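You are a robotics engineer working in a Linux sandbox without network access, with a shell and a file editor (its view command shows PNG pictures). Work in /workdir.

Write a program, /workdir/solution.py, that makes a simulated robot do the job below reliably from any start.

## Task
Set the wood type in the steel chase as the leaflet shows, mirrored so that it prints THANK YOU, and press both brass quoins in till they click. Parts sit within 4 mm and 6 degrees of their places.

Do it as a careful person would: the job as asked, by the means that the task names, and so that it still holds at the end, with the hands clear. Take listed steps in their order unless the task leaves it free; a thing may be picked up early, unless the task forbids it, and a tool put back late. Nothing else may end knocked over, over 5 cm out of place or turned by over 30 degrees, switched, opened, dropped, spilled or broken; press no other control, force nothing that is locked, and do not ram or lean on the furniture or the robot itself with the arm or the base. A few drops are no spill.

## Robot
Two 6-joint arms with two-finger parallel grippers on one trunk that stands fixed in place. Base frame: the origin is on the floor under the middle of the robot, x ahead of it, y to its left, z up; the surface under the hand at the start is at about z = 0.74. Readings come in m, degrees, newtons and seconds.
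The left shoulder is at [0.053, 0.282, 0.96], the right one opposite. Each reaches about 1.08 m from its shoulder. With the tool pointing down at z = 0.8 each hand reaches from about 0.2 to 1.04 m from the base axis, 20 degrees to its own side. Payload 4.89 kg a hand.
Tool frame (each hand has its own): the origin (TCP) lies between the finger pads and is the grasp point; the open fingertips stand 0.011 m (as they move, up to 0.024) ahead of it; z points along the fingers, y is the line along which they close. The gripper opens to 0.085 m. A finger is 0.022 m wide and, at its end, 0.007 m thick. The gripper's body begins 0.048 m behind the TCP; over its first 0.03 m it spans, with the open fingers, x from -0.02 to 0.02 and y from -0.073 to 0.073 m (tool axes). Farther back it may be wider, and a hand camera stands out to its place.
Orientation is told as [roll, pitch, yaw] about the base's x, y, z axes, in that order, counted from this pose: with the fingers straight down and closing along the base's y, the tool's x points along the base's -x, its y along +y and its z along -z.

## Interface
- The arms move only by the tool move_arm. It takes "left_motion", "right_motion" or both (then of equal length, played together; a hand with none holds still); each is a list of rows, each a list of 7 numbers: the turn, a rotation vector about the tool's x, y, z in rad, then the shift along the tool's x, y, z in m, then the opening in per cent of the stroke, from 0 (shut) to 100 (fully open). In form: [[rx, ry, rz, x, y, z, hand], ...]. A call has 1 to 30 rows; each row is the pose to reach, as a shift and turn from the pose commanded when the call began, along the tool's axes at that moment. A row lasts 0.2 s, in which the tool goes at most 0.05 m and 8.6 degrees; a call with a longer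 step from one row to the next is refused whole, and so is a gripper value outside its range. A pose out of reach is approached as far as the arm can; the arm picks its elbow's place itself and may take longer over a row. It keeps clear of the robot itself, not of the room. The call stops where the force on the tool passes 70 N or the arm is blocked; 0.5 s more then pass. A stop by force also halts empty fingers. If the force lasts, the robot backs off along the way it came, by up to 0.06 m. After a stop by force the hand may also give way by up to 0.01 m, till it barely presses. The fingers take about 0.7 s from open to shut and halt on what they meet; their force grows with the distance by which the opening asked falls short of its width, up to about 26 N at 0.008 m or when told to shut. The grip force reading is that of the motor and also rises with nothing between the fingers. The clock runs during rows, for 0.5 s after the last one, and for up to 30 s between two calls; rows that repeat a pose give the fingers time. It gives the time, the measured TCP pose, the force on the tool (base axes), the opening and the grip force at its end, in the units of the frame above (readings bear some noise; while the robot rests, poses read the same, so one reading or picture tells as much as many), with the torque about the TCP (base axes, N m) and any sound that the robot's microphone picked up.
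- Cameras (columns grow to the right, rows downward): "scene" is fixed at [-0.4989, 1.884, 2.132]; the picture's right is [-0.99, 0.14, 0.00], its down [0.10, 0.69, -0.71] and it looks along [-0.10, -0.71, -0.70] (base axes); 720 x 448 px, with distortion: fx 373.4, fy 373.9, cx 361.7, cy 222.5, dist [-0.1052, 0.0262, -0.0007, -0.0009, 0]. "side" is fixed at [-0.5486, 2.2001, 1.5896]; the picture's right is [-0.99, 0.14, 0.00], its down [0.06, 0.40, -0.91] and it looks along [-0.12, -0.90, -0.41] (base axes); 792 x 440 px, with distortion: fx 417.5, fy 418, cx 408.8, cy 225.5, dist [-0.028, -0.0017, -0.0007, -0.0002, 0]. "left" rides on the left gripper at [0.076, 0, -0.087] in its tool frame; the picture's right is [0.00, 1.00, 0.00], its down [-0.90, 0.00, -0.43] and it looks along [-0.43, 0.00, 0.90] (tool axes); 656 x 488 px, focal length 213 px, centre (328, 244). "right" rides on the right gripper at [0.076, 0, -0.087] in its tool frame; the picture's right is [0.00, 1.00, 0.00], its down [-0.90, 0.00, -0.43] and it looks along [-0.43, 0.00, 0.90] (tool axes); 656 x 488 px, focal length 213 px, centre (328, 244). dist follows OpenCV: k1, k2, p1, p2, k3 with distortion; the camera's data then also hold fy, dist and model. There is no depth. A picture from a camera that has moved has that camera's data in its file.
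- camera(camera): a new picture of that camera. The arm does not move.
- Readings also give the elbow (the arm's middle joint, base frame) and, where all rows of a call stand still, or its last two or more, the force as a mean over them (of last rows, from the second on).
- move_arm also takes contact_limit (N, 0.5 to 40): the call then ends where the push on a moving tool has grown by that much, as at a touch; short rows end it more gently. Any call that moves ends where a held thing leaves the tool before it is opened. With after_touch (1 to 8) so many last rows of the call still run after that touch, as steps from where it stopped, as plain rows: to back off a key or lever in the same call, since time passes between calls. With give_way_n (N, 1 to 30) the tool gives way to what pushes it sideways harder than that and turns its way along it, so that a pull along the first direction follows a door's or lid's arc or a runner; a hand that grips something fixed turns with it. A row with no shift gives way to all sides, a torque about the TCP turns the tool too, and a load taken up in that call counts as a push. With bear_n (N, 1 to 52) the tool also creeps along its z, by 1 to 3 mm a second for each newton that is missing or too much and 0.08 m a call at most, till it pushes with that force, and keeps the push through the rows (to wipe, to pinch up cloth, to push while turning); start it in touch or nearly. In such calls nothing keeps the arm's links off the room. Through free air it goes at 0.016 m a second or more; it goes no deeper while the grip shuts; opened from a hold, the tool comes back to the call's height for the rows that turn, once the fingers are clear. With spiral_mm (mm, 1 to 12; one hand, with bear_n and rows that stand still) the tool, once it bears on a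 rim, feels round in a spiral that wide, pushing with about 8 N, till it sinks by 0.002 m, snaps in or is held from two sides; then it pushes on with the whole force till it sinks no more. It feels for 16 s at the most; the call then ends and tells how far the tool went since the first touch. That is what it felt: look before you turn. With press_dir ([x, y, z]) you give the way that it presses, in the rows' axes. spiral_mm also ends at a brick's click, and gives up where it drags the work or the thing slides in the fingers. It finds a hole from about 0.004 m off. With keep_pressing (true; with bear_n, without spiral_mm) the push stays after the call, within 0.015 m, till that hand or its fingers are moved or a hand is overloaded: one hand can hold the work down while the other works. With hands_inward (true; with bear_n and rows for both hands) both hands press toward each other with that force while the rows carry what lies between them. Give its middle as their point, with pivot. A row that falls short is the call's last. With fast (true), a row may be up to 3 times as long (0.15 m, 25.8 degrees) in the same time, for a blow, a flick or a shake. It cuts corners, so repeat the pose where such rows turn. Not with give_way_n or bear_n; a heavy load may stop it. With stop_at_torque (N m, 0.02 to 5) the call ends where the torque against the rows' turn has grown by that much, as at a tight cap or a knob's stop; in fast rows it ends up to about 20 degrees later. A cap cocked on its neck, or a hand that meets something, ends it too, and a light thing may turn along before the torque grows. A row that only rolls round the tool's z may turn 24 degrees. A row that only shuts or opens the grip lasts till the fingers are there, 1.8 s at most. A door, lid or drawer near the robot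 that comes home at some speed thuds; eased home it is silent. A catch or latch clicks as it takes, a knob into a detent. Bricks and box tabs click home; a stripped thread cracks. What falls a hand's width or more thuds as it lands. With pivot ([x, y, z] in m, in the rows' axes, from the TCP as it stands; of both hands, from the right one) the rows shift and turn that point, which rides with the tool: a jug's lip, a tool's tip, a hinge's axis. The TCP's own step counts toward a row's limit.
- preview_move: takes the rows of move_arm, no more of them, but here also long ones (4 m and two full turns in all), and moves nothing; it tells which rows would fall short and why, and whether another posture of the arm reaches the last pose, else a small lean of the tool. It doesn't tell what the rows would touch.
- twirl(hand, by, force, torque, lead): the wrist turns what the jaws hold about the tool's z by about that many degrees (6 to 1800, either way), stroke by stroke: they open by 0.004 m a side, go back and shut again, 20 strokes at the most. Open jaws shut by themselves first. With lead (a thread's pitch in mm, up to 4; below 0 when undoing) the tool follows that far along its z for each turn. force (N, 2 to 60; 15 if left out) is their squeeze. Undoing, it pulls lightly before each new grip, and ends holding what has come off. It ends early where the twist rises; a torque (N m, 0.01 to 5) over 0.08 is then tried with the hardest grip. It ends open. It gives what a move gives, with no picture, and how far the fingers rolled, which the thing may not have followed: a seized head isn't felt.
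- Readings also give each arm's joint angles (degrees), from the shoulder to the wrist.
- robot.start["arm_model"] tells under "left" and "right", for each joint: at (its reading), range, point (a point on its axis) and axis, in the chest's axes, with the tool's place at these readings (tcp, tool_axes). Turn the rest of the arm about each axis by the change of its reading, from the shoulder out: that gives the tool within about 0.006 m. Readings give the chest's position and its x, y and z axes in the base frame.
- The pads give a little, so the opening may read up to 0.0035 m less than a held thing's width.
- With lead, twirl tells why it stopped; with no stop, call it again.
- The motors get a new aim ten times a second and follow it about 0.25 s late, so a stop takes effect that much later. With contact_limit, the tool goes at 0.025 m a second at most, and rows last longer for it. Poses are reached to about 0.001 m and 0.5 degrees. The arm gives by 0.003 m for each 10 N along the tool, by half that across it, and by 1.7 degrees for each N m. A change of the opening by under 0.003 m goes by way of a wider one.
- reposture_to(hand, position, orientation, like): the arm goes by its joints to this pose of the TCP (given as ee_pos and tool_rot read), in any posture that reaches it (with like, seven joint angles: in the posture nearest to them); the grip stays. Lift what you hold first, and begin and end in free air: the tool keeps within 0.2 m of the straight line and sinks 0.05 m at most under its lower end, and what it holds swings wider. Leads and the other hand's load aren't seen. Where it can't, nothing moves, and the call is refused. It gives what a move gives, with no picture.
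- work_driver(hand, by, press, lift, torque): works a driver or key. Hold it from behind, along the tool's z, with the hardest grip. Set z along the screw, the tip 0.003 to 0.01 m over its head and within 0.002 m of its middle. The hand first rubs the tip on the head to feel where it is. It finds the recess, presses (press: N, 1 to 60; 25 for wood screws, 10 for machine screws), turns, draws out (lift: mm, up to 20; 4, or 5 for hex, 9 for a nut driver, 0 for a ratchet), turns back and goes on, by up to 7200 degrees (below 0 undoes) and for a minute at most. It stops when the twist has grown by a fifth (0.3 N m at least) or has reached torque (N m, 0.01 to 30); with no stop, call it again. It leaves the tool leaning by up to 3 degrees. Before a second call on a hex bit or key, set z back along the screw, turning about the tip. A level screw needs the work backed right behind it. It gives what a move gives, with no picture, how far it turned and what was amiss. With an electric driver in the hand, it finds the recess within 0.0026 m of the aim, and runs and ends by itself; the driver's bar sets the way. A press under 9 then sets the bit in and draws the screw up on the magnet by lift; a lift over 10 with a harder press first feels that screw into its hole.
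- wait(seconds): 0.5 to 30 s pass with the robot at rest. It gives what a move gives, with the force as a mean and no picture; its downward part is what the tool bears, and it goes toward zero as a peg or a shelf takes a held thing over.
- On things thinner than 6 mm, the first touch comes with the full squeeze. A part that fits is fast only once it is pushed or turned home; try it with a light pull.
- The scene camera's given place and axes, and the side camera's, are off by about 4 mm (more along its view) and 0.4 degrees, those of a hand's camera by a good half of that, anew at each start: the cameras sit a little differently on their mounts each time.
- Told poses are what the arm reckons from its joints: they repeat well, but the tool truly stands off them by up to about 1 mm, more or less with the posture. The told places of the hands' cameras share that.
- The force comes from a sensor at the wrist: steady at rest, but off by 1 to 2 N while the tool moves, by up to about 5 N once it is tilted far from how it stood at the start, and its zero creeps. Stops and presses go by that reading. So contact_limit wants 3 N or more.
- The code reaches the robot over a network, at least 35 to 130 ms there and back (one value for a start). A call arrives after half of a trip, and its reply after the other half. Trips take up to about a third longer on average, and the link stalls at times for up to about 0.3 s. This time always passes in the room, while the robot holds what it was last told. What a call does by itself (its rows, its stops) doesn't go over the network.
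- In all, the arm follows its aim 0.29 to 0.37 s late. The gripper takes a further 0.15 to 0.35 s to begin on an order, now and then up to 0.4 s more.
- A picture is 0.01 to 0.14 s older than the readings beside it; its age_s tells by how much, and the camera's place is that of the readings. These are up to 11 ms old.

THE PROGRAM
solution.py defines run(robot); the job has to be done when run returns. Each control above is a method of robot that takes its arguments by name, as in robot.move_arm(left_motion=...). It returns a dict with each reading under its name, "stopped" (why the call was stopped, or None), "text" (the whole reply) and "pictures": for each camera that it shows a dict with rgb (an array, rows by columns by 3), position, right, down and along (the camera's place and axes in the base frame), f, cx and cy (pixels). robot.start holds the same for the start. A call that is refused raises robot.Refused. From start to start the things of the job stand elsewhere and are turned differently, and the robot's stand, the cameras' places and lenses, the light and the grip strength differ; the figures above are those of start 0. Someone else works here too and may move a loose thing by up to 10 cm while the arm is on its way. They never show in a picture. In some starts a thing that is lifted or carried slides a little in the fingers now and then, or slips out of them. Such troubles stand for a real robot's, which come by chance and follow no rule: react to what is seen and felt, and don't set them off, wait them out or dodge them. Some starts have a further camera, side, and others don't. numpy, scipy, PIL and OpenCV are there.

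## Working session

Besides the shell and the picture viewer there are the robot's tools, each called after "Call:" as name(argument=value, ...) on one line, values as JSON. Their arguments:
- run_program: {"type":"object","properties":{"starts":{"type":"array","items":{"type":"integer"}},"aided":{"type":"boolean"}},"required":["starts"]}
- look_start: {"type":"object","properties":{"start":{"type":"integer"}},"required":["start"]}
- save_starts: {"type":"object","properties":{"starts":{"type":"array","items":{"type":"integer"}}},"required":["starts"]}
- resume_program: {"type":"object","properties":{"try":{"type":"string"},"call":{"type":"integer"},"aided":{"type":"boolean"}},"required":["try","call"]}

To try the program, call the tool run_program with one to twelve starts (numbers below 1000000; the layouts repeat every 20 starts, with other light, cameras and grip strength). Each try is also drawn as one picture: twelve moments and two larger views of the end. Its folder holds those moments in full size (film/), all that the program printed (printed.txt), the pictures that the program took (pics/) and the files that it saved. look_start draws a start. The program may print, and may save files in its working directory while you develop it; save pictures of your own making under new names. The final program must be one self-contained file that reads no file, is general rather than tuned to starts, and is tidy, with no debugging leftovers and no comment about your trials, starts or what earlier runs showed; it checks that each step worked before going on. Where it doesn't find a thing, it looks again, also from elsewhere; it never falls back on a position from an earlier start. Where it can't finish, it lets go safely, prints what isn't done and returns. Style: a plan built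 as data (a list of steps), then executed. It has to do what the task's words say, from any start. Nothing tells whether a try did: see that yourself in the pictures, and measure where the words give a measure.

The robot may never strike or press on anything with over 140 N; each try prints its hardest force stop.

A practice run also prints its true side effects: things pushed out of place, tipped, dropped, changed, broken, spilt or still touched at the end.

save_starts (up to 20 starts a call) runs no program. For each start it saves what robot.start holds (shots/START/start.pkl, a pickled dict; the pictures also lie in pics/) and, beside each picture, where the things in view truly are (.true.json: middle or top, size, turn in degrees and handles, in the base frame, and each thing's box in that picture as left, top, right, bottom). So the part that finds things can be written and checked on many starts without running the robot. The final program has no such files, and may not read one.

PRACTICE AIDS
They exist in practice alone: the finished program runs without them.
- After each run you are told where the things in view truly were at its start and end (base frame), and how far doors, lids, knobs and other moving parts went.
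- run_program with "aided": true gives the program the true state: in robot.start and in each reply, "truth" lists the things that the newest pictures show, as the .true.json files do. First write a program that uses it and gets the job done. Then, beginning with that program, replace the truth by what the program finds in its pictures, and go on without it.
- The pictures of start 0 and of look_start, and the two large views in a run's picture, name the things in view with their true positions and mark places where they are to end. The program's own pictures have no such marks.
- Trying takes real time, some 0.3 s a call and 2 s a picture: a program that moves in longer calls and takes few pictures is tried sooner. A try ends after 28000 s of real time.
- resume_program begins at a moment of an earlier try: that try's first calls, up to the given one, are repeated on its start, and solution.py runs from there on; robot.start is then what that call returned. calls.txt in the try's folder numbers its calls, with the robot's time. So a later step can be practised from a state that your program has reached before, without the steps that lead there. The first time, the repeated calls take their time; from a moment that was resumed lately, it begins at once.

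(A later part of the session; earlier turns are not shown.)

```bash
cd /workdir; cat src/80_job.py src/90_plan.py
```

```text
# ---------------------------------------------------------------- the work

BAR_TOP = 2 * BAR.half[2] - POCKET_DEPTH
PRESS_FORCES = (12, 25, 45)


class Compositor(Bench):
    """Fetches the parts and sets them."""

    def __init__(self, robot):
        super().__init__(robot)
        self.carried = None
        self.clicked = set()

    # -- fetching

    def locate(self, shape):
        """A loose part of this shape; failing that, an unread block that has to be turned over."""
        surveyed = False
        for _ in range(25):
            wanted = [thing for thing in self.loose if thing.shape is shape]
            doubtful = [thing for thing in self.loose if not thing.sure]
            unread = [thing for thing in self.loose if thing.shape is BLANK and matches(thing)]
            if wanted and wanted[-1].sure:
                return wanted[-1]
            if wanted or doubtful:
                self.examine((wanted or [thing for thing in doubtful if thing.shape is BLANK] or doubtful)[-1])
            elif not surveyed:
                self.survey()
                surveyed = True
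            elif unread and shape.glyph:
                return ranked(unread)[0]
            else:
                break
        raise Setback(f"no loose {shape.name} is to be seen")

    def grip_fits(self, arm, grip, frame, obstacles, margin=1.5 * MM):
        tool = frame @ grip.tool
        return self.fits(arm, tool, grip_skin(grip), obstacles, margin) and arm.solve(backed_off(tool, HOVER)) is not None

    def free_places(self, arm, thing):
        """Level places on the arm's side with room all round, the nearest first."""
        grid = level_grid(self.middle[:2] + (-0.04, arm.sign * 0.15), (0.32, 0.44), 10 * MM, CHASE_Z - 2 * MM).reshape(-1, 3)
        radius = norm(thing.half[:2])
        room = Solids([part for part in self.screens(thing) if part[1][:2].min() < 0.1]).distance(grid) - radius
        past_edge = (np.abs(apply(inverse(self.board.frame), grid))[:, :2] - BOARD.boxes[0][1][:2]).max(1)
        grid[:, 2] = np.where(past_edge < 0, BOARD_Z, TABLE_Z)
        cost = np.linalg.norm(grid - thing.place, axis=1) + 20 * np.maximum(45 * MM - room, 0)
        cost[(np.abs(past_edge) < radius + 25 * MM) | (room < 15 * MM)] = np.inf
        places = []
        while len(places) < 4 and np.isfinite(cost.min()):
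            places.append(grid[cost.argmin()])
            cost[np.linalg.norm(grid - places[-1], axis=1) < 70 * MM] = np.inf
        return places

    def find_rest(self, arm, thing, grips):
        """A grip and a free place at which it sets the thing down as nearly upright as can be, or None."""
        def merit(attitude):
            if thing.shape is BLANK:
                return -abs(attitude[2] @ thing.frame[2, :3])
            return abs(attitude[2, 2]) if thing.shape is BAR else attitude[2, 2] - 0.1 * abs(attitude[2, 1])

        obstacles, places = self.obstacles(thing), self.free_places(arm, thing)
        attitudes = [turn(yaw * Z) @ axes for axes in CUBE_TURNS for yaw in (0, np.pi / 4)]
        attitudes.sort(key=lambda axes: -np.trace(axes.T @ thing.frame[:3, :3]))
        for _, equals in itertools.groupby(sorted(attitudes, key=lambda a: -round(merit(a), 1)), lambda a: round(merit(a), 1)):
            equals = list(equals)
            for grip in grips:
                upright = [axes for axes in equals if lean_of(axes @ grip.tool[:3, :3]) < 58 * DEG]
                for place, axes in itertools.product(places, upright):
                    rest = pose(place, axes)
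                    rest[2, 3] += place[2] - grip.thing.at(rest).corners[:, 2].min()
                    if apply(rest @ grip.tool, grip_skin(grip))[:, 2].min() < place[2] + MM:
                        continue
                    onward = setting_grips(thing.at(rest))
                    if self.grip_fits(arm, grip, rest, obstacles, MM) and (not onward or any(
                            self.grip_fits(arm, later, later.thing.frame, obstacles) for later in onward[:4])):
                        return grip, rest
        return None

    def plan_pick(self, thing):
        """Arm, grip and resting pose; the last is None where the part can go straight to the chase."""
        obstacles, arms = self.obstacles(thing), self.arms_for(thing.place)
        for margin, arm in itertools.product((3 * MM, 1.5 * MM), arms):
            for grip in setting_grips(thing):
                if self.grip_fits(arm, grip, grip.thing.frame, obstacles, margin):
                    return arm, grip, None
        for margin, arm in itertools.product((1.5 * MM, 0), arms):
            grips = [grip for grip in moving_grips(thing) if self.grip_fits(arm, grip, thing.frame, obstacles, margin)]
            found = self.find_rest(arm, thing, grips)
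            if found:
                return (arm, *found)
        raise Setback(f"the fingers find no room at the {thing.shape.name}")

    def pick(self, arm, thing, grip):
        """Looks once more, grips the thing and lifts it."""
        tool = grip.thing.frame @ grip.tool
        views = self.views(arm, [(thing.place, 0.19 if thing.shape is BAR else 0.15, arm.lean_and_yaw(tool)[1])])
        self.travel(arm, backed_off(tool, HOVER), grip.opening, onward=[tool])
        views.append(arm.look())
        others = self.screens(thing)
        found = levelled(refit(grip.thing, views, others, sigmas=leeway((4, 4, 0.3), (2, 2, 4))), views, others)
        print('DBG pick', describe(found), ((found.place - thing.place) / MM).round(1))
        if not matches(found) or norm(found.place - thing.place) > 4 * MM:
            thing.sure = False
            raise Setback(f"the {thing.shape.name} is not where it was")
        thing.frame = found.frame
        self.scan(views, thing.place, (0.12, 0.12))
        if not self.grip_fits(arm, grip, found.frame, self.obstacles(thing), -0.5 * MM):
            raise Setback(f"something is in the way at the {thing.shape.name}")
        tool = found.frame @ grip.tool
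        arm.settle(backed_off(tool, 22 * MM + grip.tool[:3, 2] @ grip.tool[:3, 3] + fingertip(grip.width)))
        thing.sure = False
        if not arm.line(tool, contact_limit=5):
            self.shunned.append((arm, tool, 8 * MM))
            raise Setback(f"the fingers met something at the {thing.shape.name}")
        arm.set_opening(0.0)
        print('DBG closed', arm.opening, grip.width, ((arm.tool - tool)[:3, 3] / MM).round(1), arm.force)
        if not -5 * MM < arm.opening - grip.width < 2 * MM:
            arm.set_opening(grip.opening)
            raise Setback(f"the fingers did not close on the {thing.shape.name} as they should")
        held = found.at(shifted(inverse(grip.tool), (inverse(arm.tool) @ tool)[:3, 3] * (1, 0, 1)))
        self.loose = [other for other in self.loose if other is not thing]
        self.carried = arm, held
        return held

    def put_down(self, arm, held, rest):
        """Lowers what the hand holds till it touches, and lets go."""
        tool = rest @ inverse(held.frame)
        self.travel(arm, shifted(tool, 12 * MM * Z), held=held)
        arm.line(shifted(tool, -3 * MM * Z), step=3 * MM, contact_limit=4)
        self.let_go(arm)
        self.loose.append(Thing(held.shape, rest, held.stretch))

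    def let_go(self, arm):
        arm.set_opening(arm.opening + 10 * MM)
        self.carried = None
        arm.line(backed_off(arm.tool, HOVER), step=15 * MM)

    def fetch(self, shape):
        """Takes a part up in its setting grip, after standing it upright in the open if need be."""
        for _ in range(8):
            thing = self.locate(shape)
            arm, grip, rest = self.plan_pick(thing)
            print('DBG plan', describe(thing), arm.side, grip.tool.round(3).tolist(), grip.opening, None if rest is None else rest.round(3).tolist())
            try:
                held = self.pick(arm, thing, grip)
            except OutOfReach:
                continue
            if rest is None:
                return arm, held
            self.put_down(arm, held, rest)
        raise Setback(f"the {shape.name} will not stand upright")

    # -- setting

    def see_held(self, arm, held):
        """Fits the held part and the chase to one picture, so that the camera's errors cancel."""
        view, axes = arm.look(), arm.tool[:3, :3]
        found = fit(held.at(arm.tool @ held.frame), [view], [], leeway((2, 1, 0.2), (0.1, 0.2, 0.2)), (4, 3, 2, 1.5),
                    axes, held=True)
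        slid = ranked(fit(held.at(arm.tool @ shifted(held.frame, down * MM * Z) @ pose(axes=turn(pitch * DEG * Y))), [view], [],
                          leeway((4, 1, 3), (0.3, 8, 0.3)), (6, 4, 3, 2, 1.5), axes, held=True)
                      for down in (0, 4) for pitch in (0, 15, -15))[0]
        for f in (found, slid):
            print('DBG held', arm.opening, round(f.score, 2), (((inverse(arm.tool) @ f.frame) - held.frame)[:3, 3] / MM).round(2),
                  (turn_vector(inverse(arm.tool) @ f.frame @ inverse(held.frame)) / DEG).round(2))
        if slid.score > found.score + 0.1:
            found = slid
        if arm.opening < 2 * held.half[1] - 6 * MM or found.score < 0.35:
            raise Setback(f"the {held.shape.name} is not in the fingers as it was")
        held.frame = inverse(arm.tool) @ found.frame
        self.see_chase([view], found.boxes)

    def tool_for(self, held, x, y, foot):
        """The tool pose that holds a part upright with its foot at this place of the chase."""
        return self.chase.frame @ pose((x, y, foot + held.half[2])) @ inverse(held.frame)

    def lower_bar(self, arm, held, slot):
        self.travel(arm, self.tool_for(held, 0, 0, 22 * MM), held=held)
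        arm.line(self.tool_for(held, 0, 0, 4 * MM), contact_limit=5)
        self.see_held(arm, held)
        arm.settle(self.tool_for(held, 0, 0, 3 * MM))
        print('DBG bar at', (inverse(self.chase.frame) @ arm.tool @ held.frame).round(4).tolist())
        arm.line(self.tool_for(held, 0, 0, -12 * MM), step=2 * MM, contact_limit=5)
        foot = (inverse(self.chase.frame) @ arm.tool @ held.frame)[2, 3] - held.half[2]
        print('DBG bar foot', foot, arm.text)
        if foot > -6 * MM:
            arm.play([arm.tool] * 3, bear_n=10, spiral_mm=3)
            print('DBG spiral', arm.text)

    def lower_type(self, arm, held, slot):
        """Lowers type or a quoin beside its place, brings it to the bar, down and along the row."""
        row = [part.place[0] - part.half[0] for other, part in self.form.items() if other.row == slot.row]
        beside = min(slot.x, min(row, default=1) - held.half[0]) - 3 * MM
        outer, inner = slot.row * (ROW_Y + 1.5 * MM), slot.row * (ROW_Y - 0.6 * MM)
        self.travel(arm, self.tool_for(held, beside, outer, 23 * MM), held=held)
        self.see_held(arm, held)
        arm.settle(self.tool_for(held, beside, outer, 17 * MM))
        if not arm.line(self.tool_for(held, beside, outer, 3 * MM), contact_limit=5):
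            raise Setback(f"the {held.shape.name} met something over its slot")
        entry = slot.x if slot.shape is QUOIN else beside + MM
        tips = apply(inverse(held.frame), fingertip(2 * held.half[1]) * Z)[2] + held.half[2]
        deepest = BAR_TOP + MM - tips
        for more in (0, 1, 2):
            y = inner - slot.row * more * 0.7 * MM
            arm.settle(self.tool_for(held, entry, y, 3 * MM))
            arm.line(self.tool_for(held, entry, y, deepest), step=2 * MM, contact_limit=5)
            now = inverse(self.chase.frame) @ arm.tool @ held.frame
            foot = now[2, 3] - held.half[2]
            print('DBG lowered', (now[:3, 3] / MM).round(1), round(foot / MM, 1), round(deepest / MM, 1), arm.stopped, arm.force)
            if foot < -1.5 * MM:
                arm.settle(self.tool_for(held, slot.x, y, max(deepest, foot + MM * bool(arm.stopped))))
                print('DBG slid', ((inverse(self.chase.frame) @ arm.tool @ held.frame)[:3, 3] / MM).round(1), slot.x, arm.force)
                return
        raise Setback(f"the {held.shape.name} does not go into its slot")

    def adopt(self, slot):
        """Takes a part that was thought loose, but stands in this slot, into the form."""
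        for thing in self.loose:
            for axes in HALF_TURNS[:2 if thing.shape.either_way else 1]:
                part = thing.at(inverse(self.chase.frame) @ thing.frame).turned(axes)
                if thing.shape is slot.shape and slot not in self.form and is_seated(part, slot):
                    self.form[slot] = part
                    self.loose = [other for other in self.loose if other is not thing]

    def set_part(self, slot):
        self.adopt(slot)
        if slot in self.form:
            return
        arm, held = self.fetch(slot.shape)
        clicks = arm.clicks
        (self.lower_bar if slot.shape is BAR else self.lower_type)(arm, held, slot)
        self.let_go(arm)
        self.form[slot] = held.at(seat_of(slot))
        if arm.clicks > clicks:
            self.clicked.add(slot)
        aim = apply(self.chase.frame, seat_of(slot)[:3, 3] * 0.6), 0.17, arm.lean_and_yaw(arm.tool)[1]
        self.check_form([arm.look()] + self.views(arm, [aim]))

    def press_quoin(self, slot):
        """Presses a quoin down with shut fingers, harder and harder till it clicks."""
        arm, quoin = next(iter(self.out)), self.form[slot]
        top = apply(self.chase.frame, quoin.place + quoin.half[2] * Z - 2 * MM * X)
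        tool = pose(top + fingertip(0) * Z, tool_axes(heading(self.chase.frame) + np.pi / 2))
        self.travel(arm, backed_off(tool, 20 * MM), 0.0)
        arm.settle(backed_off(tool, 8 * MM))
        clicks = arm.clicks
        arm.line(backed_off(tool, -8 * MM), step=2 * MM, contact_limit=5)
        print('DBG touch', arm.tool[2, 3] - fingertip(0), arm.text)
        for force in PRESS_FORCES:
            arm.play([arm.tool] * 8, bear_n=force)
            print('DBG press', force, arm.tool[2, 3] - fingertip(0), arm.text, arm.force)
            if arm.clicks > clicks:
                self.clicked.add(slot)
            if slot in self.clicked:
                break
        arm.line(backed_off(tool, HOVER))
        if slot not in self.clicked:
            raise Setback("the quoin did not click")

    def proofread(self):
        self.check_form(self.form_views())

    def withdraw(self):
        for arm in list(self.out):
            self.park(arm)

    # -- after a setback

    def free_the_hands(self):
        """Sets down what is still held and raises the hands. Gives the place where a part was left or lost."""
        place = None
        if self.carried is not None:
            arm, held = self.carried
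            thing = held.at(arm.tool @ held.frame)
            grip = Grip(thing, inverse(held.frame), arm.opening, arm.opening + 10 * MM)
            found = arm.opening > 10 * MM and self.find_rest(arm, thing, [grip])
            if found:
                self.put_down(arm, held, found[1])
            else:
                self.let_go(arm)
            place = found[1][:3, 3] if found else thing.place
        for arm in self.out:
            if arm.tool[2, 3] < HEADROOM + fingertip(0) + 5 * MM:
                arm.line(backed_off(arm.tool, HOVER), step=15 * MM)
        return place

    def recover(self):
        """Frees the hands and looks again at what may have changed."""
        place = self.free_the_hands()
        if self.board is None:
            return
        if place is not None:
            self.loose.append(Thing(BLANK, pose((*place[:2], CHASE_Z))))
            self.examine(self.loose[-1])
        try:
            self.see_chase(self.form_views((0,)))
        except Setback:
            self.find_the_chase()
            self.see_chase(self.form_views())


# ---------------------------------------------------------------- the plan

Step = namedtuple("Step", "what action slots", defaults=[()])
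TYPE_SLOTS = row_of_slots(FAR, "THANK") + row_of_slots(NEAR, ["flower", "Y", "O", "U", "flower"])
PLAN = [
    Step("find the chase", Compositor.get_bearings),
    Step("find the parts", Compositor.survey),
    Step("lay the spacing bar", Compositor.set_part, (Slot(BAR, 0, 0.0),)),
    *(Step(f"set the {slot.shape.name}", Compositor.set_part, (slot,)) for slot in TYPE_SLOTS),
    Step("proofread the type", Compositor.proofread),
    Step("put in the far quoin", Compositor.set_part, (quoin_slot(FAR),)),
    Step("press the far quoin", Compositor.press_quoin, (quoin_slot(FAR),)),
    Step("put in the near quoin", Compositor.set_part, (quoin_slot(NEAR),)),
    Step("press the near quoin", Compositor.press_quoin, (quoin_slot(NEAR),)),
    Step("check the locked form", Compositor.proofread),
    Step("take the hands away", Compositor.withdraw),
]
TRIES = 6


def run(robot):
    robot = Counted(robot)  # DBG
    compositor = Compositor(robot)
    setbacks, index = Counter(), 0
    while index < len(PLAN) and setbacks[index] < TRIES:
        step = PLAN[index]
        print('DBG STEP', step.what)
        try:
            step.action(compositor, *step.slots)
            index += 1
        except (Setback, robot.Refused) as setback:
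            print(f"Setback at '{step.what}': {setback}")
            setbacks[index] += 1
            with suppress(Setback, robot.Refused):
                compositor.recover()
        empty = [k for k, step in enumerate(PLAN) if any(slot not in compositor.form for slot in step.slots)]
        index = min([index] + empty)
    if index == len(PLAN):
        print("THANK YOU is set and both quoins have clicked.")
        return
    for action in (compositor.free_the_hands, compositor.withdraw):
        with suppress(Setback, robot.Refused):
            action()
    print("Not done: " + "; ".join(step.what for step in PLAN[index:-1]))
```

```bash
cd /workdir; cat src/40_view.py src/50_find.py
```

```text
# ---------------------------------------------------------------- pictures

class View:
    """A hand camera's picture, with the place from which it was taken."""

    def __init__(self, picture, arm):
        self.arm = arm
        self.rgb = np.asarray(picture["rgb"], np.float32)
        self.focal, self.centre = picture["f"], np.array([picture["cx"], picture["cy"]])
        axes = np.column_stack([picture["right"], picture["down"], picture["along"]])
        self.told = pose(picture["position"], Rotation.from_matrix(axes).as_matrix())
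        hand = [(frame, half + 1.5 * MM) for frame, half in finger_boxes(arm.opening) + [PALM]]
        self.gripper = placed(self.told @ inverse(CAMERA_IN_TOOL), hand)

    @property
    def camera(self):
        return shifted(self.told, self.arm.lift * Z) @ self.arm.mount

    @property
    def eye(self):
        return self.camera[:3, 3]

    def project(self, points, camera=None):
        """Pixels of the points; those behind the camera land far outside the picture."""
        camera = self.camera if camera is None else camera
        local = (points - camera[:3, 3]) @ camera[:3, :3]
        pixels = self.centre + self.focal * local[..., :2] / np.maximum(local[..., 2:], 1e-3)
        return np.where(local[..., 2:] > 0.01, pixels, -1e4)

    def covers(self, pixels, margin=4):
        limit = np.array([self.rgb.shape[1], 0.8 * self.rgb.shape[0]]) - margin
        return ((pixels > margin) & (pixels < limit)).all(-1)

    def on_level(self, pixel, z):
        ray = self.camera[:3, :3] @ np.r_[(pixel - self.centre) / self.focal, 1]
        return self.eye + ray * (z - self.eye[2]) / ray[2]

    def scale_at(self, point):
        """Pixels to a metre."""
        return self.focal / max((point - self.eye) @ self.camera[:3, 2], 0.02)

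    def stencil(self, boxes):
        """Mask of the pixels that the boxes cover."""
        mask = np.zeros(self.rgb.shape[:2], np.uint8)
        for frame, half in boxes:
            pixels = self.project(apply(frame, CORNERS * half))
            if np.abs(pixels).max() < 9000:
                cv2.fillConvexPoly(mask, cv2.convexHull(np.round(pixels).astype(np.int32)), 1)
        return mask

    @cached_property
    def root(self):
        return np.sqrt(self.rgb + 4)

    @cached_property
    def tints(self):
        """Log ratios red to green and green to blue."""
        logs = np.log(cv2.GaussianBlur(self.rgb, (0, 0), 0.7) + 8)
        return logs[..., :2] - logs[..., 1:]

    @property
    def colour(self):
        """The tints, counted from the grey of the steel."""
        return self.tints - self.arm.grey.astype(np.float32)

    @cached_property
    def woodiness(self):
        """High on bare wood, low on black or red ink, in shade and in glare alike."""
        return self.rgb[..., 1] - 0.5 * self.rgb[..., 2]

    @cached_property
    def solidity(self):
        """1 on wood and brass, -1 on table, board and steel, 0 where ink or glare leaves it open."""
        span = 9 * MM * self.focal / max(self.eye[2] - TABLE_Z, 0.1)
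        warm = np.clip((self.colour.sum(2) - 0.14) / 0.06, -1, 1)
        glare = np.clip((self.rgb.max(2) - 240) / 12, -1, 0)
        sure = cv2.morphologyEx(np.maximum(warm, glare), cv2.MORPH_CLOSE, disc(span))
        return np.maximum(sure, np.minimum(cv2.morphologyEx(sure, cv2.MORPH_CLOSE, disc(1.6 * span)), 0))


# ---------------------------------------------------------------- fitting shapes to pictures

Seen = namedtuple("Seen", "index points pixels normals slopes")


def visible_edges(thing, view, screens, outline=False):
    """The edge points that show in a view, with their outward normals in the picture.

    slopes tells by how many pixels a point moves along its normal when shifted by a metre.
    """
    edges, axes, camera = thing.shape.edges, thing.frame[:3, :3], view.camera
    points = apply(thing.frame, edges.points * thing.stretch)
    local = (points - camera[:3, 3]) @ camera[:3, :3]
    rays = local / np.maximum(local[:, 2:], 1e-3)
    to_camera = axes.T @ camera[:3, :3]
    facing = np.einsum("nfk,nk->nf", edges.normals @ to_camera, local) < 0
    planes = np.cross(rays, edges.tangents @ to_camera)
    planes /= np.maximum(np.linalg.norm(planes[:, :2], axis=1, keepdims=True), 1e-9)
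    slopes = planes * view.focal / np.maximum(local[:, 2:], 1e-3)
    spans = np.einsum("nfk,nk->nf", edges.spans @ to_camera, slopes)
    inward = np.where(facing[:, 0], spans[:, 0], spans[:, 1])
    signs = np.where(inward > 0, -1.0, 1.0)[:, None]
    pixels = view.centre + view.focal * rays[:, :2]
    keep = facing.any(1) & view.covers(pixels) & (local[:, 2] > 0.03)
    if outline:
        keep &= (facing[:, 0] != facing[:, 1]) & (edges.kinds != GLYPH_EDGE)
    else:
        keep &= ~(facing & (np.abs(spans) > 0.5) & (np.abs(spans) < 2)).any(1)
        keep &= (edges.kinds != GLYPH_EDGE) | (facing[:, 0] & ~(facing[:, 1] & (np.abs(spans[:, 1]) > 0.5)))
    index = np.flatnonzero(keep)
    index = index[~screens.hide(points[index], camera[:3, 3])]
    return Seen(index, points[index], pixels[index], (planes[:, :2] * signs)[index],
                (slopes * signs)[index] @ camera[:3, :3].T)


def profiles(image, seen, offsets):
    """The picture across each edge point, averaged over a short stretch of the edge."""
    across = seen.pixels[:, None] + offsets[None, :, None] * seen.normals[:, None]
    along = (seen.normals[:, ::-1] * (1, -1))[:, None]
    return sum(sample(image, across + k * along) for k in (-1, 0, 1)) / 3


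def find_edges(thing, view, seen, reach):
    """Offset (px) and strength (0 to 1) of the picture's edge next to each point."""
    offsets = np.arange(-reach - 1.25, reach + 1.3, 0.5)
    colours, wood = profiles(view.root, seen, offsets), profiles(view.woodiness, seen, offsets)
    steps = np.linalg.norm(colours[:, 3:] - colours[:, :-3], axis=2)
    rising = wood[:, 3:] > wood[:, :-3]
    kinds = thing.shape.edges.kinds[seen.index][:, None]
    steps *= np.where(kinds == GLYPH_EDGE, rising, np.where((kinds == FACE_EDGE) & rising, 0.3, 1))
    offsets = (offsets[3:] + offsets[:-3]) / 2
    peaks = (steps[:, 1:-1] >= steps[:, :-2]) & (steps[:, 1:-1] > steps[:, 2:])
    merit = peaks * np.sqrt(steps[:, 1:-1]) * np.exp(-0.5 * (offsets[1:-1] / reach) ** 2)
    rows, best = np.arange(len(steps)), merit.argmax(1) + 1
    before, peak, after = (steps[rows, best + k] for k in (-1, 0, 1))
    fine = np.clip(0.25 * (before - after) / np.minimum(before - 2 * peak + after, -1e-6), -0.25, 0.25)
    return offsets[best] + fine, np.clip((peak - 0.2) / 1.0, 0, 1) * (merit.max(1) > 0)


def find_outline(evidence, seen, reach):
    """Offset (px) and strength of the place where the evidence turns from thing to ground."""
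    offsets = np.arange(-np.ceil(reach) - 3, np.ceil(reach) + 4)
    total = np.cumsum(profiles(evidence, seen, offsets), axis=1)
    offsets = offsets + 0.5
    rows, best = np.arange(len(total)), (total - 1.5 * (offsets / reach) ** 2)[:, 3:-3].argmax(1) + 3
    inside, outside = total[rows, best] - total[rows, best - 3], total[rows, best] - total[rows, best + 3]
    return offsets[best], np.clip((inside + outside) / 6, 0, 1)


def leeway(shift, rotation, stretch=1e-4):
    """How far a fit may stray from its start: shifts in mm, turns in degrees, stretch as a ratio."""
    return np.r_[np.ones(3) * shift * MM, np.ones(3) * rotation * DEG, np.ones(3) * stretch]


def fit(thing, views, others, sigmas, reaches=(3, 2, 1.5), axes=np.eye(3), evidence=None, held=False):
    """Moves a thing until its edges lie on those in the views, and scores the match from 0 to 1.

    others are boxes that may hide it. sigmas hold along the given axes. With evidence, a map
    for each view, only the outline is fitted, and reaches are in mm instead of pixels.
    """
    start, thing = thing, thing.at(thing.frame)
    screens = [Solids(others + ([] if held else view.gripper)) for view in views]
    weigh = np.eye(9)
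    weigh[:3, :3] = weigh[3:6, 3:6] = axes.T
    weigh /= sigmas[:, None]
    for reach in reaches:
        rows, offsets, strengths, widths = [], [], [], []
        for k, view in enumerate(views):
            seen = visible_edges(thing, view, screens[k], evidence is not None)
            if len(seen.index) < 6:
                continue
            if evidence is None:
                width, (offset, strength) = reach, find_edges(thing, view, seen, reach)
            else:
                width = max(2.0, reach * MM * view.scale_at(thing.place))
                offset, strength = find_outline(evidence[k], seen, width)
            stretches = (seen.slopes @ thing.frame[:3, :3]) * thing.shape.edges.points[seen.index]
            rows.append(np.hstack([seen.slopes, np.cross(seen.points - thing.place, seen.slopes), stretches]))
            offsets.append(offset)
            strengths.append(strength)
            widths.append(np.full(len(offset), width))
        if not rows:
            thing.score = 0.0
            return thing
        rows, offsets, strengths, widths = (np.concatenate(a) for a in (rows, offsets, strengths, widths))
        strayed = weigh @ np.r_[thing.place - start.place, turn_vector(thing.frame @ inverse(start.frame)),
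                                thing.stretch - start.stretch]
        step = np.zeros(9)
        for tolerance in (1.0, 0.5, 0.3):
            weights = strengths / (1 + ((offsets - rows @ step) / (tolerance * widths)) ** 2)
            step = np.linalg.solve(rows.T @ (rows * weights[:, None]) + weigh.T @ weigh,
                                   rows.T @ (weights * offsets) - weigh.T @ strayed)
        thing.frame = pose(thing.place + step[:3], turn(step[3:6]) @ thing.frame[:3, :3])
        thing.stretch = np.clip(thing.stretch + step[6:], 0.5, 1.5)
    slack = 0.7 if evidence is None else 1.5
    thing.score = float(np.mean(strengths * np.exp(-0.5 * ((offsets - rows @ step) / slack) ** 2)))
    return thing


# ---------------------------------------------------------------- chase, board and camera calibration

def steel_tints(view, frame):
    return sample(view.tints, view.project(apply(frame, rectangle(78, 50) @ np.eye(2, 3) * MM))[None])[0]


def lies_on_blue(view, frame):
    """Whether the board shows round a chase at this pose; round those printed on the leaflet it does not."""
    ring = view.project(apply(frame, [row[0] for row in rim_points(rectangle(100, 72), -15, 0, 25 * MM)]))
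    blue = sample(view.tints, ring[None])[0].sum(1) < np.percentile(steel_tints(view, frame).sum(1), 30) - 0.11
    return np.mean(blue & view.covers(ring)) > 0.35


def fit_chase(frames, view, contents=()):
    """The best fit of the chase from several starts, or None if none is good. contents are boxes that stand in it."""
    fits = [fit(Thing(CHASE, frame), [view], placed(frame, contents), leeway(6, (0.5, 0.5, 3)), (5, 3, 2, 1.5, 1.5))
            for frame in frames]
    fits = [chase for chase in fits if chase.score > 0.55 and abs(chase.place[2] - CHASE_Z) < 20 * MM]
    return max(fits, key=lambda chase: chase.score, default=None)


def find_chase(view, contents=()):
    """The chase as one view shows it, found from its red mark, or None."""
    red = view.tints[..., 0] - view.tints[..., 1]
    count, _, stats, centres = cv2.connectedComponentsWithStats((red > np.median(red) + 0.22).astype(np.uint8))
    contrast = cv2.morphologyEx(view.root.sum(2), cv2.MORPH_GRADIENT, disc(3))
    contrast = cv2.GaussianBlur(np.minimum(contrast, 4), (0, 0), 1.2)

    def merit(frame):
        pixels = view.project(apply(frame, CHASE.edges.points[::2]))
        return (sample(contrast, pixels[None])[0] * view.covers(pixels)).mean()

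    guesses = []
    for k in range(1, count):
        mark = view.on_level(centres[k], CHASE_Z)
        area = stats[k, cv2.CC_STAT_AREA] / (view.scale_at(mark) * MM) ** 2
        if 25 < area < 400 and norm(mark - view.eye) < 0.7 and view.covers(centres[k]):
            frames = [pose(view.eye + (mark - view.eye) / size, turn(yaw * DEG * Z)) @ pose(-CHASE_MARK)
                      for yaw in range(0, 360, 2) for size in (0.96, 1, 1.04)]
            guesses += [frame for frame in sorted(frames, key=merit)[-3:] if lies_on_blue(view, frame)]
    return fit_chase(guesses, view, contents)


def calibrate(arm, views, chase, doubt):
    """Sets the mount and the grey of an arm's camera from its views of the chase; gives the chase anew.

    doubt is how far the chase's height may be from CHASE_Z.
    """
    sightings = []
    for view in views:
        found = fit_chase([shifted(chase.frame, 6 * MM * way) for way in (0, X, -X, Y, -Y)], view)
        if found is not None:
            seen = visible_edges(found, view, Solids(view.gripper))
            offsets, strengths = find_edges(found, view, seen, 1.5)
            sightings.append((view, seen, seen.pixels + offsets[:, None] * seen.normals, strengths))
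    if len(sightings) < 5:
        raise Setback("too few pictures show the chase")

    def unpack(x):
        return pose(x[:3], turn(x[3:6])), pose(chase.place + x[6:9], turn((heading(chase.frame) + x[9]) * Z))

    def misfit(x):
        mount, frame = unpack(x)
        parts = [x[:6] / leeway(4, 0.3)[:6], np.full(100, (frame[2, 3] - CHASE_Z) / doubt / 10)]
        for view, seen, pixels, strengths in sightings:
            expected = view.project(apply(frame, CHASE.edges.points[seen.index]),
                                    shifted(view.told, arm.lift * Z) @ mount)
            parts.append(strengths * ((expected - pixels) * seen.normals).sum(1))
        return np.concatenate(parts)

    rough = least_squares(misfit, np.zeros(10), x_scale=MM, loss="soft_l1")
    best = least_squares(misfit, rough.x, x_scale=MM, loss="cauchy", f_scale=0.7)
    if np.median(np.abs(best.fun)) > 0.6:
        raise Setback("the pictures of the chase do not agree")
    arm.mount, frame = unpack(best.x)
    arm.grey = np.median([steel_tints(view, frame) for view, *_ in sightings], axis=(0, 1))
    return Thing(CHASE, frame, score=1.0)


def find_board(views, chase):
    """The board, found as the blue rectangle round the chase."""
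    grid = level_grid(chase.place[:2], (0.8, 1.0), 2 * MM, BOARD_Z)
    votes = np.zeros(grid.shape[:2])
    for view in views:
        pixels = view.project(grid)
        open_view = view.covers(pixels) & (sample(view.stencil(view.gripper), pixels) == 0)
        votes += open_view * np.where(sample(view.colour.sum(2), pixels) < -0.11, 1.5, -1)
    blue = cv2.morphologyEx((votes > 0).astype(np.uint8), cv2.MORPH_OPEN, disc(9))
    count, labels, stats, _ = cv2.connectedComponentsWithStats(blue)
    if count < 2:
        return None
    points = grid[labels == 1 + stats[1:, cv2.CC_STAT_AREA].argmax()][:, :2].astype(np.float32)
    corners = np.c_[cv2.boxPoints(cv2.minAreaRect(points)), np.full(4, BOARD_Z)]
    depth = min(corners[1] - corners[0], corners[2] - corners[1], key=norm)
    back = unit(depth) * np.sign(depth[0])
    middle = corners.mean(0) + (0.15 - norm(depth) / 2) * back
    guess = Thing(BOARD, pose(middle, np.column_stack([np.cross(back, Z), back, Z])))
    board = fit(guess, views, [], leeway((10, 10, 0.1), (0.01, 0.01, 2)), (5, 3, 2, 1.5))
    return board if board.score > 0.2 else None


# ---------------------------------------------------------------- finding and reading the parts

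BRASS_TINT = 0.5


def decor(board, chase):
    """Boxes round what is fixed and yet has the colour of a part: rail, board edges, leaflet, red mark."""
    edges = [box((-301, 301), (-151, -149), (-9, 0)), *(box((x - 1, x + 1), (-150, 150), (-9, 0)) for x in (-300, 300))]
    return placed(board.frame, edges + [BOARD.boxes[1], LEAFLET]) + placed(chase.frame, [box((-9, 9), (42, 57), (0, 1))])


def evidence_of(view, known):
    """A map: 1 where something unknown shows, -1 on bare ground, 0 behind known boxes."""
    hidden = cv2.dilate(view.stencil(known + view.gripper), disc(3))
    return view.solidity * (hidden == 0)


def fullness(views, known, grid):
    """How surely each point of the grid lies inside something unknown, up to 1."""
    total, count = np.zeros((2,) + grid.shape[:2])
    for view in views:
        pixels = view.project(grid)
        votes = sample(evidence_of(view, known), pixels) * view.covers(pixels)
        votes *= np.minimum(1, (0.28 / np.linalg.norm(grid - view.eye, axis=2)) ** 4)
        total += np.where(votes < 0, 2 * votes, votes)
        count += np.abs(votes)
    return np.maximum(total / (count + 0.3), -0.5).astype(np.float32)


def best_views(views, point, count):
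    """The nearest views that show the point well inside the picture and clear of the fingers."""
    corners = point + 12 * MM * CORNERS
    usable = [view for view in views if view.covers(view.project(corners)).all()
              and Solids(view.gripper).hide(corners, view.eye).sum() < 3]
    return sorted(usable, key=lambda view: norm(view.eye - point))[:count]


def correlation(a, b, weights):
    a, b = (v - np.average(v, weights=weights) for v in (a, b))
    return float((weights * a) @ b / np.sqrt(((weights * a) @ a) * ((weights * b) @ b) + 1e-9))


def legibility(thing, views, others):
    """How well a block's face agrees with its glyph, up to 1; None if no view shows that face."""
    shape, marks, weights = thing.shape, [], []
    ink = shape.inked(shape.face)
    for view in views:
        ray = unit(apply(inverse(thing.frame), view.eye) - shape.half[2] * Z)
        if ray[2] < 0.4:
            continue
        walls = np.maximum(*(shape.inked(shape.face + k * RELIEF * MM * ray / ray[2]) for k in (0.5, 1)))
        points = apply(thing.frame, shape.face + (ink > 0.5)[..., None] * RELIEF * MM * Z)
        pixels = view.project(points)
        shown = ~Solids(others + view.gripper).hide(points.reshape(-1, 3), view.eye) & view.covers(pixels).ravel()
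        if shown.mean() > 0.7:
            plain = np.where(ink > 0.5, 1, 1.05 - walls).ravel() * shown
            wood = sample(view.woodiness, pixels).ravel()
            marks.append(correlation(np.minimum(wood, np.percentile(wood, 80)), -ink.ravel(), plain))
            weights.append((ray[2] / norm(view.eye - thing.place)) ** 2)
    return float(np.average(marks, weights=weights)) if marks else None


def yellowness(thing, views):
    """The green to blue tint of a thing where glare washes it out least."""
    points = apply(thing.frame, CORNERS * thing.half * 0.5)
    return np.percentile([sample(view.colour, view.project(points)[None])[..., 1] for view in views], 70)


def glyph_guesses(block, views):
    """Blocks of type that the faces of an unread block suggest."""
    guesses = []
    patch = level_grid((0, 0), (38 * MM, 38 * MM), MM, 0)
    for attitude in CUBE_TURNS:
        frame = block.frame @ pose(axes=attitude)
        height = np.abs(attitude[:, 2]) @ block.half
        facing = [(unit(view.eye - block.place) @ frame[:3, 2], view) for view in views]
        facing = sorted((pair for pair in facing if pair[0] > 0.45), key=lambda pair: -pair[0])[:3]
        if not facing:
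            continue
        pictures = [sample(view.woodiness, view.project(apply(frame, patch + (height + 2 * MM) * Z)))
                    for _, view in facing]
        for shape in TYPE.values():
            template = -shape.inked(shape.face)
            maps = [cv2.matchTemplate(picture, template, cv2.TM_CCOEFF_NORMED) for picture in pictures]
            peaks = [np.subtract(np.unravel_index(m.argmax(), m.shape), (np.array(m.shape) - 1) / 2) for m in maps]
            middle = np.r_[np.median(peaks, axis=0) * MM, height - shape.half[2]]
            guesses.append(Thing(shape, frame @ pose(middle), score=np.mean([m.max() for m in maps])))
    return guesses


def refit(thing, views, others, reaches=(3, 2, 1.5, 1.5), sigmas=None):
    """Fits a thing anew; for type, the score also tells how well the glyph reads."""
    if sigmas is None:
        sigmas = leeway(4, 8, 0.1) if thing.shape is BLANK else leeway(4, 8)
    thing = fit(thing, views, others, sigmas, reaches)
    if thing.shape.glyph:
        mark = legibility(thing, views, others)
        thing.score = thing.score if mark is None else (thing.score + mark) / 2
    return thing


def levelled(thing, views, others):
    """A thing that lies all but flat, fitted again as lying flat on what is under it."""
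    upward = thing.frame[2, :3]
    axis = np.abs(upward).argmax()
    if norm(np.delete(upward * thing.half, axis), 1) > 1.5 * MM:
        return thing
    flat = thing.at(pose(thing.place, turn(turn_onto(thing.frame[:3, axis] * np.sign(upward[axis]), Z))
                         @ thing.frame[:3, :3]))
    gaps = np.array([TABLE_Z, BOARD_Z, FLOOR_Z]) - flat.corners[:, 2].min()
    gap = gaps[np.abs(gaps).argmin()]
    resting = abs(gap) < 2 * MM and thing.shape is not BLANK
    flat = flat.at(shifted(flat.frame, resting * gap * Z))
    flat = fit(flat, views, others, leeway((2, 2, 0.1 if resting else 2), (0.01, 0.01, 3)), (1.5, 1.5))
    return thing.at(flat.frame)


def distinct(things, symmetries):
    """The things without those that repeat an earlier one's shape and attitude."""
    kept = []
    for thing in things:
        if not any(other.shape is thing.shape and np.trace(other.frame[:3, :3].T @ thing.frame[:3, :3] @ s) > 2.97
                   for other in kept for s in symmetries[:None if thing.shape.either_way else 1]):
            kept.append(thing)
    return kept


def ranked(things):
    return sorted(things, key=lambda thing: -thing.score)


def recognise(spot, views, others, known):
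    """The type, quoin or unread block at a spot. It is sure if no other reading comes near."""
    evidence = [evidence_of(view, known) for view in views]
    tilts = [0 * X] + [22 * DEG * way for way in (X, Y, -X, -Y)]
    starts = [pose(spot, turn(tilt) @ turn(yaw * DEG * Z)) for tilt in tilts for yaw in (0, 30, 60)]
    outlines = [fit(Thing(BLANK, start), views, others, leeway(8, 20, 0.15), (8, 6, 4, 3), evidence=evidence)
                for start in starts]
    blocks = distinct(ranked(refit(block, views, others) for block in ranked(outlines)[:6]), CUBE_TURNS)[:3]
    if yellowness(blocks[0], views) > BRASS_TINT:
        guesses = [Thing(QUOIN, block.frame).turned(attitude) for block in blocks for attitude in CUBE_TURNS
                   if np.abs(attitude[:, 1]) @ block.half > block.half.max() - 2 * MM]
        guesses = distinct(guesses, HALF_TURNS)
    else:
        guesses = ranked(guess for block in blocks for guess in glyph_guesses(block, views))
        guesses = distinct([guess for guess in guesses[:30] if guess.score > 0.45], HALF_TURNS)[:7]
    parts = distinct(ranked(refit(guess, views, others) for guess in guesses), HALF_TURNS)
    if not parts or not matches(parts[0]) or parts[0].score < blocks[0].score - 0.15:
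        return levelled(blocks[0], views, others)
    parts[0].sure = parts[0].score - max((part.score for part in parts[1:]), default=0) > 0.08
    return levelled(parts[0], views, others)


def matches(thing):
    """Whether a fit is good enough to be believed."""
    return thing.score > (0.64 if thing.shape.glyph else 0.45)


def find_bar(views, others, known, grid):
    """The spacing bar, found as a long streak, or None."""
    full, cell = fullness(views, known, grid), norm(grid[1, 0] - grid[0, 0])
    stencil = level_grid((0, 0), (160 * MM, 160 * MM), cell, 0)
    guesses = []
    for yaw in np.arange(0, 180, 3) * DEG:
        kernel = (np.abs(stencil @ turn(yaw * Z))[..., :2] < (75 * MM, 8 * MM)).all(2).astype(np.float32)
        streak = cv2.filter2D(full, -1, kernel / kernel.sum(), borderType=cv2.BORDER_CONSTANT)
        guesses.append(Thing(BAR, pose(grid.reshape(-1, 3)[streak.argmax()], turn(yaw * Z)), score=streak.max()))
    guess = max(guesses, key=lambda guess: guess.score)
    if guess.score < 0.45:
        return None
    views = best_views(views, guess.place, 8)
    evidence = [evidence_of(view, known) for view in views]
    bars = [fit(guess.turned(turn(roll * DEG * X)), views, others, leeway(10, 15), (10, 7, 5, 3),
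                evidence=evidence) for roll in (0, 25, -25, 90)]
    bar = ranked(refit(bar, views, others) for bar in bars)[0]
    bar.sure = True
    return levelled(bar, views, others) if matches(bar) else None


def is_gone(thing, views, known):
    """Whether the views show bare ground where a thing was."""
    views = best_views(views, thing.place, 3)
    core = apply(thing.frame, CORNERS * thing.half * 0.5)[None]
    return bool(views) and fullness(views, known, core).mean() < -0.1
```

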